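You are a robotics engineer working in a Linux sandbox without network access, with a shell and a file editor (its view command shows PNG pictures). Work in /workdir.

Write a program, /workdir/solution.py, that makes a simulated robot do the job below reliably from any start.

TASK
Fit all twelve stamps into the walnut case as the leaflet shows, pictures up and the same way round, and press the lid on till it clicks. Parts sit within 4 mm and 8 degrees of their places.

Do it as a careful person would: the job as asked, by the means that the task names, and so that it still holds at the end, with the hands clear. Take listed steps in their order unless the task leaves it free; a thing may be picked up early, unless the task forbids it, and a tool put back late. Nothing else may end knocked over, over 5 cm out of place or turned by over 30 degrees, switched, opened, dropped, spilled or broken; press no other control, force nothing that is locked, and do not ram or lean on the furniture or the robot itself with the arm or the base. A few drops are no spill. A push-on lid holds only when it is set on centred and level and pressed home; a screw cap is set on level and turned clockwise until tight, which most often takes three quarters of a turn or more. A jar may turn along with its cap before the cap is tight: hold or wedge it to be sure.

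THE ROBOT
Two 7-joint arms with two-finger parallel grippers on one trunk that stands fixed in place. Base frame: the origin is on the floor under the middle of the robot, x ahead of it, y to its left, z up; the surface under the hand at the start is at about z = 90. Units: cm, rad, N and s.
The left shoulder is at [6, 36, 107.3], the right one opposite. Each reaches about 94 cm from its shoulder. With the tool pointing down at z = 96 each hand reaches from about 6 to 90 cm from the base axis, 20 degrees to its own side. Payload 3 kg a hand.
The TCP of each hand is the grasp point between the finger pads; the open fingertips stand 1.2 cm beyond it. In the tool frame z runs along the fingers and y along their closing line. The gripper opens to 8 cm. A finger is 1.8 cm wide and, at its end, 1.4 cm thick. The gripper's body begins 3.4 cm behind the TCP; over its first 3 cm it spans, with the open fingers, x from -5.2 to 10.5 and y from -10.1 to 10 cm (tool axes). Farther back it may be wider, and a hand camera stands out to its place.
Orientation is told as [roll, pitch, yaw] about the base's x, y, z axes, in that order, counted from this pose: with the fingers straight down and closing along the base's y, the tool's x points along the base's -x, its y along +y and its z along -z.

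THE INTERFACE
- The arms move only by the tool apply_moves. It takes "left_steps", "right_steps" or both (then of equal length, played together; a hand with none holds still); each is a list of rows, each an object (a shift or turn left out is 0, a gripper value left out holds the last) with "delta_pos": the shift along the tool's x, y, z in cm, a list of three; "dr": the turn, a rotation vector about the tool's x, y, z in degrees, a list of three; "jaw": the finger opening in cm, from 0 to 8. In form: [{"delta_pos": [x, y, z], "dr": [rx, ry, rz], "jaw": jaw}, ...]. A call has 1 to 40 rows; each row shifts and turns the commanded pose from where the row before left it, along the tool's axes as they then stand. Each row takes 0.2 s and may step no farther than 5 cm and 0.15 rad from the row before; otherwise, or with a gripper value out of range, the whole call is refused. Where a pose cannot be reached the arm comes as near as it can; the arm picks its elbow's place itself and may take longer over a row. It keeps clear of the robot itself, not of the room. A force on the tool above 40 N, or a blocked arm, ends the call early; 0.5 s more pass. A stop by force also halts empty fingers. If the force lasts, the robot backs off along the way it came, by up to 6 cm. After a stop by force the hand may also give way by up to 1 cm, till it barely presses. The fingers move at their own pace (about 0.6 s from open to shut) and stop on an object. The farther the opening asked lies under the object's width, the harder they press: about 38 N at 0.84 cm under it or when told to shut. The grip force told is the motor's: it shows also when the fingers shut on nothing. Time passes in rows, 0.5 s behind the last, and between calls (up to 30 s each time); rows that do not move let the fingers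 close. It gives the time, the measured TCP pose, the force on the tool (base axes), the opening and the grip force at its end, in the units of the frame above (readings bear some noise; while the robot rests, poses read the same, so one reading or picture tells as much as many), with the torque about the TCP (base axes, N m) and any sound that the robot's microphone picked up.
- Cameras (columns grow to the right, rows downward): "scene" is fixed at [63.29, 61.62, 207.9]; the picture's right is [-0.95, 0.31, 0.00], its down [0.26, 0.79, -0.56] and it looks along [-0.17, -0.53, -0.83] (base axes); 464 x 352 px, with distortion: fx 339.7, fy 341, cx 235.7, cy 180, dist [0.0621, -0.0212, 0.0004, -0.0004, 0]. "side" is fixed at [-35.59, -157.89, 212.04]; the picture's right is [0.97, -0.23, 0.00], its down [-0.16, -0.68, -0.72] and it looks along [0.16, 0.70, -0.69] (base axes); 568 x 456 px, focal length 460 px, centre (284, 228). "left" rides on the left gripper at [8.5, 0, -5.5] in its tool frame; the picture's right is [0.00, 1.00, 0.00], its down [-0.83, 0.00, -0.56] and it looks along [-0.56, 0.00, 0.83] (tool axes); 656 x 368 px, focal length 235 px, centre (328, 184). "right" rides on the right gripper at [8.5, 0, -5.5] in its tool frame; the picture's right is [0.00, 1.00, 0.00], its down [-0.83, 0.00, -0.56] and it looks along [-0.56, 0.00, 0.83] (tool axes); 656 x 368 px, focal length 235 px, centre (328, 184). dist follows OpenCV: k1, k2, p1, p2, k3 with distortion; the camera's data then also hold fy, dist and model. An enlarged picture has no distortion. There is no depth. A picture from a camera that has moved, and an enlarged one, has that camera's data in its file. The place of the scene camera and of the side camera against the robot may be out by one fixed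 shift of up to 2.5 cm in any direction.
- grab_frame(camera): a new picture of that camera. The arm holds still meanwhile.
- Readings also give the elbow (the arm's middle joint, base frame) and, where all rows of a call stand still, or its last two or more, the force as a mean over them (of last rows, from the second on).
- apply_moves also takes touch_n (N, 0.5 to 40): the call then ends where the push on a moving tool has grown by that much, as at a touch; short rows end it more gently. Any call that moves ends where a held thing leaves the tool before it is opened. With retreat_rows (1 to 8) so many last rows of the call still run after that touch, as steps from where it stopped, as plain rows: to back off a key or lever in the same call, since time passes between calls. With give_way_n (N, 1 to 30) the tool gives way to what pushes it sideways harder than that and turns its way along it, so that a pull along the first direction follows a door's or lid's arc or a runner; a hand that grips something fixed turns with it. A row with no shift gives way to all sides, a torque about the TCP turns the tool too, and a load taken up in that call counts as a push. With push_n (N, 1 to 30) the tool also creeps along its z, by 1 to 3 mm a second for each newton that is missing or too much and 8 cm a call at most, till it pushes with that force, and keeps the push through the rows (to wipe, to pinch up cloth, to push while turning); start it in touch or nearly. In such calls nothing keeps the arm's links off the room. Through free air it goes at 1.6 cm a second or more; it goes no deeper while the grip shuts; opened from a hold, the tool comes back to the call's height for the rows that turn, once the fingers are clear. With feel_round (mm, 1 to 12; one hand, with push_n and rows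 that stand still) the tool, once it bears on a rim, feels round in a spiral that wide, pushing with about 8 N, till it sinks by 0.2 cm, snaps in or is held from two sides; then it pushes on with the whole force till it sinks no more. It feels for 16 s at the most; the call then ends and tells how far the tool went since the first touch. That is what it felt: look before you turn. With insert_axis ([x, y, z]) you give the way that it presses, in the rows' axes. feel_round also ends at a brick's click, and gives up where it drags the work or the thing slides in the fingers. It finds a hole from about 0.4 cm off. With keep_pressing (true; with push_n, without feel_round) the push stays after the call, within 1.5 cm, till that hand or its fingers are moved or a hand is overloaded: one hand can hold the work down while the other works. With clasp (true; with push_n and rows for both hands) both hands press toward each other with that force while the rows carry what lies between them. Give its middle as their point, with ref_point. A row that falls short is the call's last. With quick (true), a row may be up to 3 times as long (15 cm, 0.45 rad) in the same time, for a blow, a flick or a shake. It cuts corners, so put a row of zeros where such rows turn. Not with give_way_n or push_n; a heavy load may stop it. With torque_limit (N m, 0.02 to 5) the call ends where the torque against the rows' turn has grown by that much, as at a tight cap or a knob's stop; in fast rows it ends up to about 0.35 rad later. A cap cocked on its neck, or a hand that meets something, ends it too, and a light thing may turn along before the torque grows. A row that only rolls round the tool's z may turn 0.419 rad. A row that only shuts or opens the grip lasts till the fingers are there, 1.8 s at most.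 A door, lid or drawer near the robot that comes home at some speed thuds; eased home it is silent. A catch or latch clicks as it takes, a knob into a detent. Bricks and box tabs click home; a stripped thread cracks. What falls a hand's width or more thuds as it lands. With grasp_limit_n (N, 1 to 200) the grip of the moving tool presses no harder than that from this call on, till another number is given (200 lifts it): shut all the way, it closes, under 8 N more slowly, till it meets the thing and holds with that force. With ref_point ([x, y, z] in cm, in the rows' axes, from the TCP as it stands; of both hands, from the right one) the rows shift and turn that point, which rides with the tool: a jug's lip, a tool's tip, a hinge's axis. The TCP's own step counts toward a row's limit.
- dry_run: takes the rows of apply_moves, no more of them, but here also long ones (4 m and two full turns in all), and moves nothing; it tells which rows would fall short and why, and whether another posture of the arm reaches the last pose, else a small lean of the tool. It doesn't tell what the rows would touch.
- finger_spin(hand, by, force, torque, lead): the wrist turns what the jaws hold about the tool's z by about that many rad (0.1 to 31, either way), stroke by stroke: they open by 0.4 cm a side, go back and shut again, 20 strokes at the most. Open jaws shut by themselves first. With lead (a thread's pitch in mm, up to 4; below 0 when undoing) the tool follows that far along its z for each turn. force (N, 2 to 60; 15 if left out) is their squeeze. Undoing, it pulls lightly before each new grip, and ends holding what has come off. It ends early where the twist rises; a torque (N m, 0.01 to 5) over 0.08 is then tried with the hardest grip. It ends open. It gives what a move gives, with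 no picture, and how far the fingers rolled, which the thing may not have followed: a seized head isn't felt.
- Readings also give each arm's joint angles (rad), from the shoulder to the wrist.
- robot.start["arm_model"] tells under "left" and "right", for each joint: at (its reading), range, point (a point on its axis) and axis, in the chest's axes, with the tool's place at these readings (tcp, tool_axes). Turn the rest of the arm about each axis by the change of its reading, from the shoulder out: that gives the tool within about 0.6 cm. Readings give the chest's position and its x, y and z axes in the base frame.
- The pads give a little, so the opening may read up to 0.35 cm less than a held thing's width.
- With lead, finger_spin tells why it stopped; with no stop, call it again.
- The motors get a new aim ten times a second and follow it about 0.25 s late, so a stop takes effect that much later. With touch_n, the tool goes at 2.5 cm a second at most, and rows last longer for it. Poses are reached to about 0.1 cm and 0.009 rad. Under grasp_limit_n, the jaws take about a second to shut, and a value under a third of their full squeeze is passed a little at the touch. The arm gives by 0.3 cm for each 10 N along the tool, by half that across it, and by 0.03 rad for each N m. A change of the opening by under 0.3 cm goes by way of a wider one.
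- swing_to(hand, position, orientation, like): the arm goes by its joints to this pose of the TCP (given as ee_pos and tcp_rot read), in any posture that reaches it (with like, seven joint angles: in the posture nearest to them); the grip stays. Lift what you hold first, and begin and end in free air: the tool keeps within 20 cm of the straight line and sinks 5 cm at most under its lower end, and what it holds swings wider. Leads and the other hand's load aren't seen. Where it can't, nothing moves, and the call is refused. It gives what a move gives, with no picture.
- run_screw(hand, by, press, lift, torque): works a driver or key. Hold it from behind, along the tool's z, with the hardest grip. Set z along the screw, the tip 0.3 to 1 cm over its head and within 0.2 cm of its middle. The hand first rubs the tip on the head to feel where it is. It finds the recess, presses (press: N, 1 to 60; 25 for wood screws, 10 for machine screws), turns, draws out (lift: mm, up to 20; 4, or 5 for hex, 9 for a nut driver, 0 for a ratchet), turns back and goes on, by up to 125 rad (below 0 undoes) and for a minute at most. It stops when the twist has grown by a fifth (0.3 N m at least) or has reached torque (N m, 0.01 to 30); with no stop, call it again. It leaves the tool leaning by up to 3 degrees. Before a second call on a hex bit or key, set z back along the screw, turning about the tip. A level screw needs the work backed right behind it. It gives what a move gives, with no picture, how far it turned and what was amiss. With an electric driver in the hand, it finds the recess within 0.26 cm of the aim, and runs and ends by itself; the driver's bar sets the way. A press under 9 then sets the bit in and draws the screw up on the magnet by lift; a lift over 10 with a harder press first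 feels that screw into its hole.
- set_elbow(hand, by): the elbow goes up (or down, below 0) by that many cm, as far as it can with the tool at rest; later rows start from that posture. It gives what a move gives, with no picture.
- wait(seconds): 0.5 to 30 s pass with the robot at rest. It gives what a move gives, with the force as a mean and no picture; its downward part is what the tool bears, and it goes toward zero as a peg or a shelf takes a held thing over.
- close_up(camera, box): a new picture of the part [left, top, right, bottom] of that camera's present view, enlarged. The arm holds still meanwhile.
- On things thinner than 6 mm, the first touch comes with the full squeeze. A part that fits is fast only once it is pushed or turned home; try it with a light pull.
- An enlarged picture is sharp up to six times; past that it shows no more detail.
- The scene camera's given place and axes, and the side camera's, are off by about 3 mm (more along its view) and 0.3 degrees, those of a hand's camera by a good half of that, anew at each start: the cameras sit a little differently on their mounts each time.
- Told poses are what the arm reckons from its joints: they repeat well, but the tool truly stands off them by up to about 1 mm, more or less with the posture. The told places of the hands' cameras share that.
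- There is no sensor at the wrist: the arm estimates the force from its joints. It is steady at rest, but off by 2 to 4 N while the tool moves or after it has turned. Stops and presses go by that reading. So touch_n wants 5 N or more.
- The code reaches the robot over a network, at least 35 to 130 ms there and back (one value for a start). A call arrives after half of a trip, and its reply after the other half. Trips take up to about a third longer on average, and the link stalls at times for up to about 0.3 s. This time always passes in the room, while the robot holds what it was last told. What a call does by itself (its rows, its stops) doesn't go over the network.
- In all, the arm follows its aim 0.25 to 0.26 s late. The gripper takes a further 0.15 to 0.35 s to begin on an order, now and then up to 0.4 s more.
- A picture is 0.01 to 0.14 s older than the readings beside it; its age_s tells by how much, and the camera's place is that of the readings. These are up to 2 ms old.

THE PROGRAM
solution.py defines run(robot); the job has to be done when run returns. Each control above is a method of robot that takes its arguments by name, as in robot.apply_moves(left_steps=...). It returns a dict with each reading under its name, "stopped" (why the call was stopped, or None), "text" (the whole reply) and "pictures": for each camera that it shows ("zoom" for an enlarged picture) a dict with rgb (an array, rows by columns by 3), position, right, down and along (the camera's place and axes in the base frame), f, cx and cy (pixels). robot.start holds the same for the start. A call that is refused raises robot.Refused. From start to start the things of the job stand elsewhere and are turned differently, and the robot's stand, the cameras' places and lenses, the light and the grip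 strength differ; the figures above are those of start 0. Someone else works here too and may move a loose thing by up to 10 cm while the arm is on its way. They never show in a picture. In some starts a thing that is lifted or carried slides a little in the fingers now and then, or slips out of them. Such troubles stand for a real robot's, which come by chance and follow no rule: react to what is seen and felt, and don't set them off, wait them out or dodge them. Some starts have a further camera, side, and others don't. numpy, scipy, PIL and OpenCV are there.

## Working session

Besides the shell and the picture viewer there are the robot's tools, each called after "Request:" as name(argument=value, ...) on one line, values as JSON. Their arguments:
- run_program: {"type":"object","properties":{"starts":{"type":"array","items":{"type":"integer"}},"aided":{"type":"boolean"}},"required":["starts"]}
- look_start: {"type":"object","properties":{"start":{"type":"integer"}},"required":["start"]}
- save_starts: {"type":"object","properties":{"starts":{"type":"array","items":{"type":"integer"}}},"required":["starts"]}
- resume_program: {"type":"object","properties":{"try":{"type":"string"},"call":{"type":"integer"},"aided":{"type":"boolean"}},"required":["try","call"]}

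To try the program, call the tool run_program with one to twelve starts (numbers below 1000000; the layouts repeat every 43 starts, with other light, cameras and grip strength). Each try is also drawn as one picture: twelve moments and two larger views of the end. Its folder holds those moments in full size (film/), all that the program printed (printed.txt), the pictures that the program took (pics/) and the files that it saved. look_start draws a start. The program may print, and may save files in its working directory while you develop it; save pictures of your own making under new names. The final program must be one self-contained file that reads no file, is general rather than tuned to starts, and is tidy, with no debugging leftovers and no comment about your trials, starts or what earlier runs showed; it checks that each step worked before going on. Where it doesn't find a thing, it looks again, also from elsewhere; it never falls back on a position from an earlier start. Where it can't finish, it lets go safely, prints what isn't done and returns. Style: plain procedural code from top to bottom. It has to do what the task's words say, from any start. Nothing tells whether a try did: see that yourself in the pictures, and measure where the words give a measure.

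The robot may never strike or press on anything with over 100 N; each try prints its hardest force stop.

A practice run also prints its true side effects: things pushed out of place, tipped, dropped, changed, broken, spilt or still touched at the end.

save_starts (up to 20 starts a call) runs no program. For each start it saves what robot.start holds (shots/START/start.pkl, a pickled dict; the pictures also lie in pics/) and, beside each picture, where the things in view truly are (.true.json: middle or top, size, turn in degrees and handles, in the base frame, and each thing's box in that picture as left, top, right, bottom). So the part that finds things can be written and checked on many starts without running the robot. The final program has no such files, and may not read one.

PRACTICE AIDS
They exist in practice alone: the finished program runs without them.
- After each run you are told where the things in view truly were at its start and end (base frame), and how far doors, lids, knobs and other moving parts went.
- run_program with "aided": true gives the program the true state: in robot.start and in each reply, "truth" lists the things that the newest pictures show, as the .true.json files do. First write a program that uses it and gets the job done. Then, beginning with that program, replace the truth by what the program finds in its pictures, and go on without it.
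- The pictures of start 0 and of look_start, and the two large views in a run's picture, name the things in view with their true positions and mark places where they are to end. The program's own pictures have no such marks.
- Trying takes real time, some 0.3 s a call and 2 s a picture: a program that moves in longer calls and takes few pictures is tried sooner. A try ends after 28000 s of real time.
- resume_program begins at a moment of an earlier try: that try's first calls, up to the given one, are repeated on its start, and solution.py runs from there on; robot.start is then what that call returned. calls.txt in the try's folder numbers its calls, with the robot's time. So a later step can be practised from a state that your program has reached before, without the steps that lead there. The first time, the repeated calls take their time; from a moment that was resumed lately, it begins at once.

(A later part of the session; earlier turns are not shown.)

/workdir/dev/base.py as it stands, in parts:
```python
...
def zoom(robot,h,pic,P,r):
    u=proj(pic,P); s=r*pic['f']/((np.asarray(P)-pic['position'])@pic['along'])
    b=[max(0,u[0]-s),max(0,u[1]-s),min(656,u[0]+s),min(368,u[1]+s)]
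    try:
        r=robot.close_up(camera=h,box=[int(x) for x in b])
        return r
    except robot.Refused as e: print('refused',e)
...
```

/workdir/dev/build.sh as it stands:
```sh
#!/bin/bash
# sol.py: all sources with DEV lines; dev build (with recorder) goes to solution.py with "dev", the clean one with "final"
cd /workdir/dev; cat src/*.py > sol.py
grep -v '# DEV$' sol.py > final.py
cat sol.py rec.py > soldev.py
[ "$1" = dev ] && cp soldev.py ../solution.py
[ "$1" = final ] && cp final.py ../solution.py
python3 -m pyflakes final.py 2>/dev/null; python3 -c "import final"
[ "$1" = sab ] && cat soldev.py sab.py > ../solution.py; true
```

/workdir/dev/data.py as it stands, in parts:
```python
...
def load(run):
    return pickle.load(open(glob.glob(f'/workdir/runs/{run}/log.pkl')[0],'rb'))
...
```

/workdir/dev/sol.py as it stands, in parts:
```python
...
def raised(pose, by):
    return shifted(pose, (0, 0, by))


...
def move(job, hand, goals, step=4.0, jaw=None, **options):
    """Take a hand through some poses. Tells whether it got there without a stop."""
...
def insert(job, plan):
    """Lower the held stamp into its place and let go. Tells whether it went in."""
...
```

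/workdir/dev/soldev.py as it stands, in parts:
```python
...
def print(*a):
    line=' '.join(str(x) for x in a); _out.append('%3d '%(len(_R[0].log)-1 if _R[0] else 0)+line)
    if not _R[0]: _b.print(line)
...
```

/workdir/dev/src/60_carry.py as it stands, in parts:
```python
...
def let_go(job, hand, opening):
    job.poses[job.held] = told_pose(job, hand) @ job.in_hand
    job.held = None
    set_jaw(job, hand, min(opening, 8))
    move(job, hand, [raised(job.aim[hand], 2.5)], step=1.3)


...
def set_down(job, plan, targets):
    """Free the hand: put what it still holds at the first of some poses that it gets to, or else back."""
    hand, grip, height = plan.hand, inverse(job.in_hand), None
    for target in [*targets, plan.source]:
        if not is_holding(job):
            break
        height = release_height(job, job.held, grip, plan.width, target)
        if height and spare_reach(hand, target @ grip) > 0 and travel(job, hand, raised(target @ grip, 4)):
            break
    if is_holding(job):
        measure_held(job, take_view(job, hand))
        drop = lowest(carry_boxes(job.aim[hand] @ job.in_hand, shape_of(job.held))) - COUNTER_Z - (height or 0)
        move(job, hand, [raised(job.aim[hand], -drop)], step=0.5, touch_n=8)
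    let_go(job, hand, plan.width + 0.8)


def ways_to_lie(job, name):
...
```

```bash
cd /workdir; python3 - <<'E'
import json,glob
for s in range(31):
    for f in sorted(glob.glob(f'shots/{s}/pics/*.true.json')+glob.glob(f'shots/{s}/*.true.json')):
        d=json.load(open(f))
        things=d if isinstance(d,list) else d.get('things',d)
        c=[t for t in things if 'walnut' in str(t)]
        if c:
            print(s,c[0]); break
E
```

```text
0 {'name': 'walnut stamp case', 'centre': [76.0, 2.2, 91.0], 'size': [17.6, 11.6, 2.0], 'yaw': -91.0, 'tilt': 0, 'foot_top_z': [90.0, 92.0], 'box': [182, 204, 284, 251]}
1 {'name': 'walnut stamp case', 'centre': [76.0, 8.7, 91.0], 'size': [17.6, 11.6, 2.0], 'yaw': -77.0, 'tilt': 0, 'foot_top_z': [90.0, 92.0], 'box': [202, 174, 310, 238]}
2 {'name': 'walnut stamp case', 'centre': [74.1, -2.7, 91.0], 'size': [17.6, 11.6, 2.0], 'yaw': -92.0, 'tilt': 0, 'foot_top_z': [90.0, 92.0], 'box': [128, 194, 238, 245]}
3 {'name': 'walnut stamp case', 'centre': [76.5, 3.8, 91.0], 'size': [17.6, 11.6, 2.0], 'yaw': -99.0, 'tilt': 0, 'foot_top_z': [90.0, 92.0], 'box': [169, 211, 268, 266]}
4 {'name': 'walnut stamp case', 'centre': [77.0, -5.8, 91.0], 'size': [17.6, 11.6, 2.0], 'yaw': -81.0, 'tilt': 0, 'foot_top_z': [90.0, 92.0], 'box': [140, 147, 254, 211]}
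5 {'name': 'walnut stamp case', 'centre': [75.6, 1.4, 91.0], 'size': [17.6, 11.6, 2.0], 'yaw': -88.0, 'tilt': 0, 'foot_top_z': [90.0, 92.0], 'box': [53, 181, 195, 241]}
6 {'name': 'walnut stamp case', 'centre': [75.3, 15.5, 91.0], 'size': [17.6, 11.6, 2.0], 'yaw': -87.0, 'tilt': 0, 'foot_top_z': [90.0, 92.0], 'box': [151, 230, 261, 278]}
7 {'name': 'walnut stamp case', 'centre': [79.9, 11.4, 91.0], 'size': [17.6, 11.6, 2.0], 'yaw': -91.0, 'tilt': 0, 'foot_top_z': [90.0, 92.0], 'box': [145, 210, 241, 253]}
8 {'name': 'walnut stamp case', 'centre': [75.9, -2.4, 91.0], 'size': [17.6, 11.6, 2.0], 'yaw': -91.0, 'tilt': 0, 'foot_top_z': [90.0, 92.0], 'box': [135, 166, 254, 224]}
9 {'name': 'walnut stamp case', 'centre': [76.9, -7.4, 91.0], 'size': [17.6, 11.6, 2.0], 'yaw': -79.0, 'tilt': 0, 'foot_top_z': [90.0, 92.0], 'box': [119, 188, 229, 246]}
10 {'name': 'walnut stamp case', 'centre': [75.6, 10.1, 91.0], 'size': [17.6, 11.6, 2.0], 'yaw': -85.0, 'tilt': 0, 'foot_top_z': [90.0, 92.0], 'box': [114, 158, 241, 222]}
11 {'name': 'walnut stamp case', 'centre': [75.7, 5.6, 91.0], 'size': [17.6, 11.6, 2.0], 'yaw': -176.0, 'tilt': 0, 'foot_top_z': [90.0, 92.0], 'box': [158, 114, 262, 211]}
12 {'name': 'walnut stamp case', 'centre': [75.5, 5.0, 91.0], 'size': [17.6, 11.6, 2.0], 'yaw': 80.0, 'tilt': 0, 'foot_top_z': [90.0, 92.0], 'box': [150, 119, 274, 201]}
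13 {'name': 'walnut stamp case', 'centre': [66.5, 1.1, 91.0], 'size': [17.6, 11.6, 2.0], 'yaw': -9.0, 'tilt': 0, 'foot_top_z': [90.0, 92.0], 'box': [109, 62, 218, 184]}
14 {'name': 'walnut stamp case', 'centre': [76.7, 11.3, 91.0], 'size': [17.6, 11.6, 2.0], 'yaw': -93.0, 'tilt': 0, 'foot_top_z': [90.0, 92.0], 'box': [195, 187, 285, 235]}
15 {'name': 'walnut stamp case', 'centre': [77.4, 6.3, 91.0], 'size': [17.6, 11.6, 2.0], 'yaw': -107.0, 'tilt': 0, 'foot_top_z': [90.0, 92.0], 'box': [177, 204, 271, 263]}
16 {'name': 'walnut stamp case', 'centre': [75.4, 5.0, 91.0], 'size': [17.6, 11.6, 2.0], 'yaw': -89.0, 'tilt': 0, 'foot_top_z': [90.0, 92.0], 'box': [179, 171, 288, 226]}
17 {'name': 'walnut stamp case', 'centre': [76.8, -5.0, 91.0], 'size': [17.6, 11.6, 2.0], 'yaw': -85.0, 'tilt': 0, 'foot_top_z': [90.0, 92.0], 'box': [124, 228, 230, 278]}
18 {'name': 'walnut stamp case', 'centre': [76.1, 11.0, 91.0], 'size': [17.6, 11.6, 2.0], 'yaw': 95.0, 'tilt': 0, 'foot_top_z': [90.0, 92.0], 'box': [118, 181, 245, 242]}
19 {'name': 'walnut stamp case', 'centre': [69.8, -6.9, 91.0], 'size': [17.6, 11.6, 2.0], 'yaw': 67.0, 'tilt': 0, 'foot_top_z': [90.0, 92.0], 'box': [95, 107, 237, 214]}
20 {'name': 'walnut stamp case', 'centre': [75.4, -3.0, 91.0], 'size': [17.6, 11.6, 2.0], 'yaw': -90.0, 'tilt': 0, 'foot_top_z': [90.0, 92.0], 'box': [134, 115, 265, 183]}
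21 {'name': 'walnut stamp case', 'centre': [75.9, -2.1, 91.0], 'size': [17.6, 11.6, 2.0], 'yaw': -80.0, 'tilt': 0, 'foot_top_z': [90.0, 92.0], 'box': [169, 203, 281, 257]}
22 {'name': 'walnut stamp case', 'centre': [78.6, -16.3, 91.0], 'size': [17.6, 11.6, 2.0], 'yaw': 97.0, 'tilt': 0, 'foot_top_z': [90.0, 92.0], 'box': [90, 161, 207, 220]}
23 {'name': 'walnut stamp case', 'centre': [78.7, -2.2, 91.0], 'size': [17.6, 11.6, 2.0], 'yaw': -97.0, 'tilt': 0, 'foot_top_z': [90.0, 92.0], 'box': [136, 167, 261, 237]}
24 {'name': 'walnut stamp case', 'centre': [79.0, -4.0, 91.0], 'size': [17.6, 11.6, 2.0], 'yaw': -88.0, 'tilt': 0, 'foot_top_z': [90.0, 92.0], 'box': [197, 195, 299, 245]}
25 {'name': 'walnut stamp case', 'centre': [78.3, -3.6, 91.0], 'size': [17.6, 11.6, 2.0], 'yaw': -90.0, 'tilt': 0, 'foot_top_z': [90.0, 92.0], 'box': [127, 212, 249, 264]}
26 {'name': 'walnut stamp case', 'centre': [75.0, -20.1, 91.0], 'size': [17.6, 11.6, 2.0], 'yaw': -72.0, 'tilt': 0, 'foot_top_z': [90.0, 92.0], 'box': [79, 202, 212, 274]}
27 {'name': 'walnut stamp case', 'centre': [74.3, -6.8, 91.0], 'size': [17.6, 11.6, 2.0], 'yaw': -74.0, 'tilt': 0, 'foot_top_z': [90.0, 92.0], 'box': [127, 186, 246, 253]}
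28 {'name': 'walnut stamp case', 'centre': [71.8, -19.9, 91.0], 'size': [17.6, 11.6, 2.0], 'yaw': -90.0, 'tilt': 0, 'foot_top_z': [90.0, 92.0], 'box': [83, 138, 213, 198]}
29 {'name': 'walnut stamp case', 'centre': [75.5, 3.5, 91.0], 'size': [17.6, 11.6, 2.0], 'yaw': -90.0, 'tilt': 0, 'foot_top_z': [90.0, 92.0], 'box': [80, 192, 218, 250]}
30 {'name': 'walnut stamp case', 'centre': [68.6, 9.1, 91.0], 'size': [17.6, 11.6, 2.0], 'yaw': 6.0, 'tilt': 0, 'foot_top_z': [90.0, 92.0], 'box': [172, 122, 271, 215]}
```

View /workdir/runs/035_start18/pics/000_right.png

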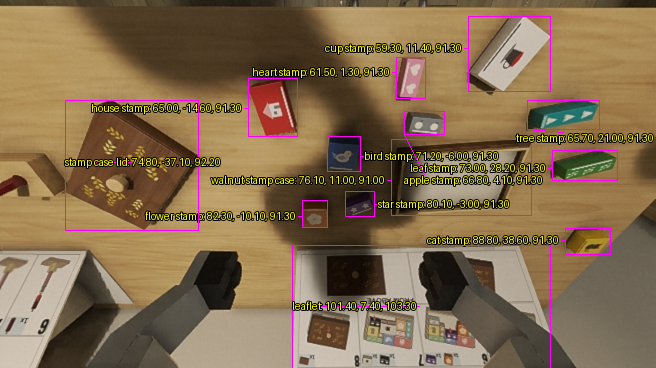

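```bash
cd /workdir; ls runs/014* runs/030*/ -d; ls runs/014*/pics | head -40; ls runs/034_start5823/pics | head -80 | tr '\n' ' '
```

```text
runs/014_start22
runs/030_start1041/
runs/030_start123435/
runs/030_start130/
runs/030_start218/
runs/030_start437/
runs/030_start5000/
runs/030_start77762/
runs/030_start900016/
000_left.json
000_left.png
000_right.json
000_right.png
000_scene.json
000_scene.png
000_side.json
000_side.png
004_left.json
004_left.png
005_zoom.json
005_zoom.png
007_zoom.json
007_zoom.png
012_zoom.json
012_zoom.png
014_zoom.json
014_zoom.png
019_zoom.json
019_zoom.png
020_zoom.json
020_zoom.png
021_zoom.json
021_zoom.png
022_zoom.json
022_zoom.png
000_left.json 000_left.png 000_right.json 000_right.png 000_scene.json 000_scene.png 000_side.json 000_side.png 005_left.json 005_left.png 006_zoom.json 006_zoom.png 007_zoom.json 007_zoom.png 009_zoom.json 009_zoom.png 010_zoom.json 010_zoom.png 011_zoom.json 011_zoom.png 012_zoom.json 012_zoom.png 013_zoom.json 013_zoom.png 014_zoom.json 014_zoom.png 015_zoom.json 015_zoom.png 016_zoom.json 016_zoom.png 017_zoom.json 017_zoom.png 018_zoom.json 018_zoom.png 019_zoom.json 019_zoom.png 021_left.json 021_left.png 022_zoom.json 022_zoom.png 024_zoom.json 024_zoom.png 028_right.json 028_right.png 029_zoom.json 029_zoom.png 031_right.json 031_right.png 035_left.json 035_left.png 038_left.json 038_left.png 039_zoom.json 039_zoom.png 041_zoom.json 041_zoom.png 044_left.json 044_left.png 049_left.json 049_left.png 051_left.json 051_left.png 053_left.json 053_left.png 058_zoom.json 058_zoom.png 061_left.json 061_left.png 066_left.json 066_left.png 069_left.json 069_left.png 071_left.json 071_left.png 073_left.json 073_left.png 078_zoom.json 078_zoom.png 081_left.json 081_left.png 
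```

```bash
cd /workdir; python3 - <<'E'
from PIL import Image
import glob
fs=sorted(glob.glob('runs/014_start22/pics/*zoom.png'))
ims=[Image.open(f) for f in fs]
print([(f[-12:],i.size) for f,i in zip(fs,ims)])
W=1600
m=Image.new('RGB',(W,1400))
x=y=0;h=0
for i in ims:
    s=530/i.size[0]; i=i.resize((530,int(i.size[1]*s)))
    if x+530>W: x=0;y+=h;h=0
    m.paste(i,(x,y));x+=530;h=max(h,i.size[1])
m.crop((0,0,W,y+h)).save('/tmp/m.png')
E
```

```text
[('005_zoom.png', (656, 368)), ('007_zoom.png', (656, 368)), ('012_zoom.png', (656, 368)), ('014_zoom.png', (656, 368)), ('019_zoom.png', (656, 368)), ('020_zoom.png', (656, 368)), ('021_zoom.png', (656, 368)), ('022_zoom.png', (656, 368))]
```

View /tmp/m.png

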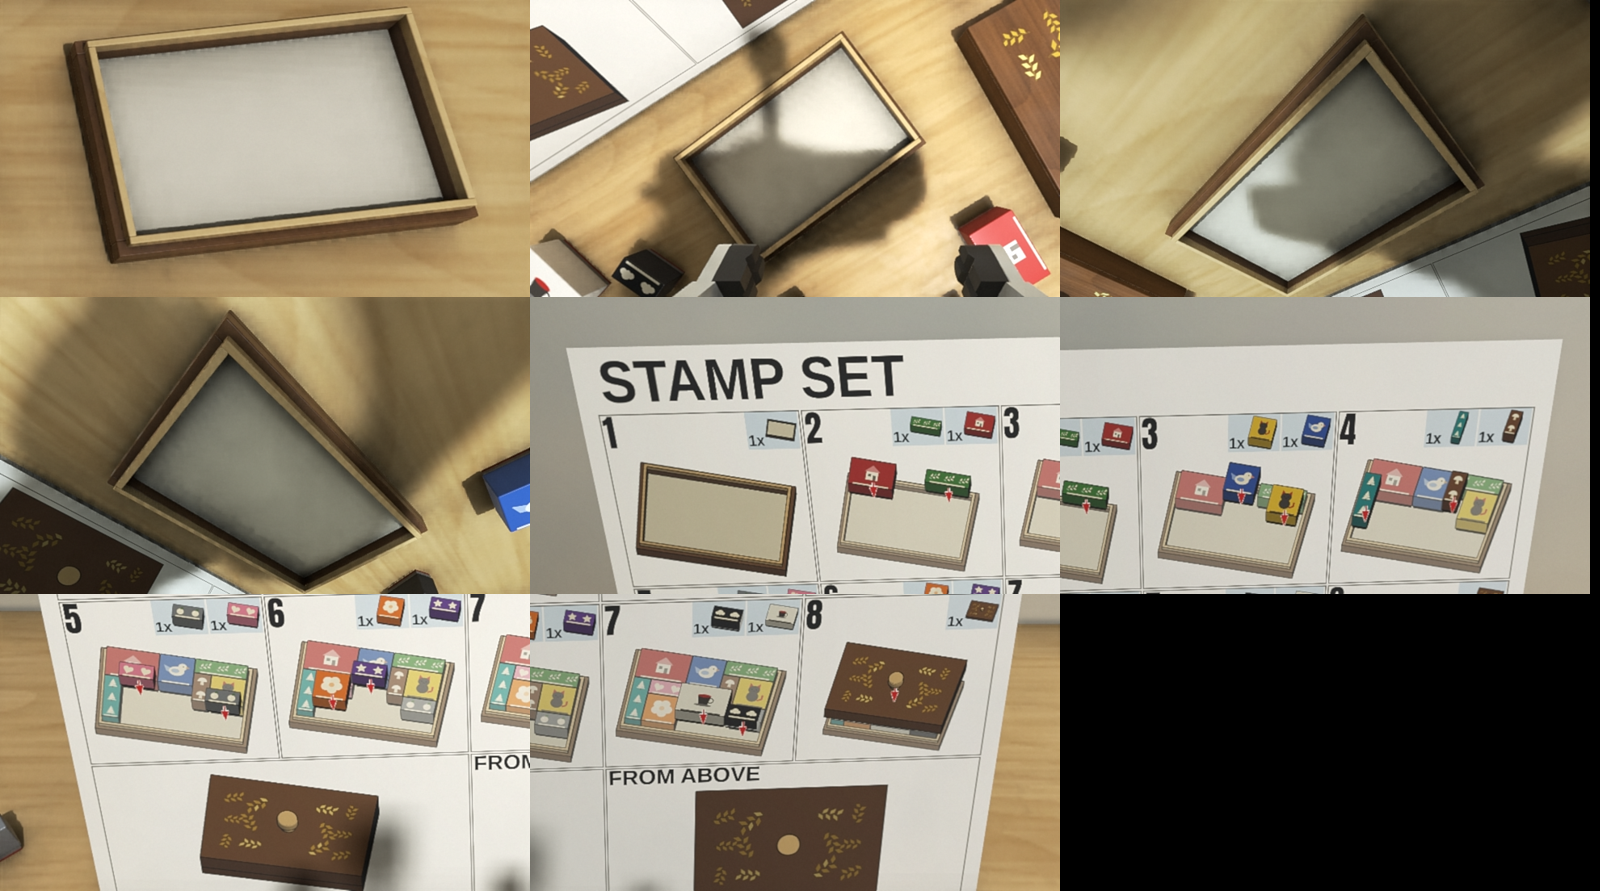

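```bash
cd /workdir/dev; cat slips.py; ./p slips.py '0[23][0-9]_*' 2>&1 | cut -c1-220 | tail -50
```

```text
from data import *
import os,sys,re
for d in sorted(glob.glob('/workdir/runs/'+sys.argv[1])):
    f=d+'/dev.txt'
    if not os.path.exists(f): continue
    L=open(f).read().split('\n'); calls=[int(l.split()[0]) for l in L if 'STOP' in l and 'left the tool' in l]
    if not calls: continue
    log=load(os.path.basename(d)); st=pickle.load(open(d+'/states.pkl','rb'))
    for c in calls:
        name=st[c-1]['held']; n,k,r=log[c]; h='left' if 'left_steps' in k else 'right'
        def T(i,nm):
            for j in range(i,min(i+14,len(log))):
                for t in log[j][2].get('truth',[]):
                    if short(t['name'])==nm: return t
        g=max(i for i in range(c) if log[i][0]=='apply_moves' and log[i][1].get(h+'_steps')==[{'jaw':0.0}])
        t=T(c+2,name); 
        if t is None: continue
        p=np.array(r[h+'_ee_pos']); p0=np.array(log[g][2][h+'_ee_pos'])
        print(os.path.basename(d),c,name,'npacked',len(st[c-1]['packed']),'calls',c-g,'dt %.1f'%(r['t']-log[g][2]['t']),'moved %.0f'%np.linalg.norm((p-p0)[:2]),'landed %.0f from src'%np.linalg.norm((t['centre']-p0)[:2]),'%.0f from hand'%np.linalg.norm((t['centre']-p)[:2]),'z',t['centre'][2],'tilt',t['tilt'],'to case %.0f'%np.linalg.norm(st[c-1]['poses']['case'][:2,3]-t['centre'][:2]))
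    del log
022_start28 286 tree npacked 4 calls 1 dt 2.1 moved 12 landed 3 from src 9 from hand z 91.0 tilt 90 to case 14
022_start28 321 tree npacked 4 calls 1 dt 2.1 moved 0 landed 5 from src 5 from hand z 91.0 tilt 90 to case 37
023_start16 223 cup npacked 10 calls 1 dt 2.2 moved 6 landed 4 from src 2 from hand z 91.3 tilt 0 to case 22
023_start21 37 house npacked 0 calls 1 dt 2.0 moved 4 landed 1 from src 5 from hand z 91.3 tilt 0 to case 21
023_start28 75 leaf npacked 1 calls 1 dt 2.7 moved 19 landed 7 from src 12 from hand z 91.3 tilt 0 to case 24
023_start6 44 house npacked 0 calls 1 dt 2.9 moved 8 landed 4 from src 4 from hand z 91.3 tilt 0 to case 18
024_start27 415 star npacked 9 calls 1 dt 2.0 moved 4 landed 0 from src 4 from hand z 91.3 tilt 0 to case 28
029_start50 284 cup npacked 10 calls 1 dt 3.3 moved 18 landed 13 from src 5 from hand z 92.1 tilt 32 to case 8
029_start50 318 cloud npacked 11 calls 1 dt 2.2 moved 13 landed 5 from src 10 from hand z 91.0 tilt 90 to case 28
032_start1340 218 cloud npacked 11 calls 1 dt 2.2 moved 14 landed 2 from src 11 from hand z 91.0 tilt 90 to case 30
032_start1948 236 lid npacked 12 calls 1 dt 2.0 moved 11 landed 0 from src 11 from hand z 92.2 tilt 0 to case 43
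032_start3770 110 tree npacked 4 calls 1 dt 5.0 moved 20 landed 15 from src 4 from hand z 91.3 tilt 0 to case 20
032_start430 127 apple npacked 6 calls 1 dt 3.4 moved 24 landed 14 from src 9 from hand z 91.3 tilt 0 to case 11
032_start430 202 cup npacked 10 calls 1 dt 1.9 moved 4 landed 0 from src 4 from hand z 91.3 tilt 0 to case 15
032_start732 84 cat npacked 2 calls 1 dt 3.0 moved 14 landed 9 from src 10 from hand z 91.3 tilt 180 to case 14
033_start1989 125 apple npacked 6 calls 1 dt 2.6 moved 8 landed 2 from src 6 from hand z 91.3 tilt 0 to case 22
033_start2298 81 bird npacked 3 calls 1 dt 2.1 moved 7 landed 3 from src 4 from hand z 91.3 tilt 0 to case 12
033_start3209 208 cloud npacked 11 calls 1 dt 4.2 moved 34 landed 23 from src 11 from hand z 91.0 tilt 90 to case 16
033_start479 93 cat npacked 2 calls 1 dt 2.1 moved 11 landed 0 from src 12 from hand z 91.3 tilt 0 to case 18
033_start780 102 bird npacked 3 calls 1 dt 2.1 moved 11 landed 16 from src 27 from hand z 2.0 tilt 90 to case 31
```

```bash
cd /workdir; cat runs/034*/calls.txt | awk '{$1="";$2="";print}' | sort | uniq -c; cd dev; cat ed.py; python3 - <<'E'
import sys; sys.path.insert(0,'/workdir/dev')
p='/workdir/dev/src/60_carry.py'; s=open(p).read()
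old='''        move(job, hand, [raised(job.aim[hand], -drop)], step=0.5, touch_n=8)
    let_go(job, hand, plan.width + 0.8)'''
new='''        move(job, hand, [raised(job.aim[hand], -drop)], step=0.5, touch_n=8)
    else:
        print(f"The {job.held} has slipped out of the fingers.")
    let_go(job, hand, plan.width + 0.8)'''
assert s.count(old)==1
open(p,'w').write(s.replace(old,new))
E
./build.sh final; python3 lint.py; python3 -c "
print([43*(300+11*i)+l for i,l in enumerate([3,4,5,8,10,11,12,14,15,16,19,21])])
print([43*(700+13*i)+l for i,l in enumerate([6,9,23,25,27,28,30,1,7,26,29,22])])"
```

```text
   1853   s apply_moves
    372   s close_up
    821   s grab_frame
      4   s swing_to
import glob
def rep(a,b,n=1):
    hits=[f for f in sorted(glob.glob('/workdir/dev/src/*.py')) if a in open(f).read()]
    c=sum(open(f).read().count(a) for f in hits)
    assert c==n or (n==0 and c),(c,a)
    for f in hits:
        s=open(f).read(); open(f,'w').write(s.replace(a,b))
def fun(name,text):
    """replace a top-level function"""
    import re
    for f in sorted(glob.glob('/workdir/dev/src/*.py')):
        s=open(f).read(); m=re.search(r'^def %s\(.*?(?=\n\n\n|\n*\Z)'%name,s,re.S|re.M)
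        if m:
            new=s[:m.start()]+text.strip('\n')+s[m.end():]
            if not text.strip(): new=new.replace('\n\n\n\n\n\n','\n\n\n').rstrip('\n')+'\n'
            open(f,'w').write(new); return
    raise KeyError(name)
unused run
run undefined {'refusal'}
blank runs [] lines 1547
[12903, 13377, 13851, 14327, 14802, 15276, 15750, 16225, 16699, 17173, 17649, 18124]
[30106, 30668, 31241, 31802, 32363, 32923, 33484, 34014, 34579, 35157, 35719, 36271]
```

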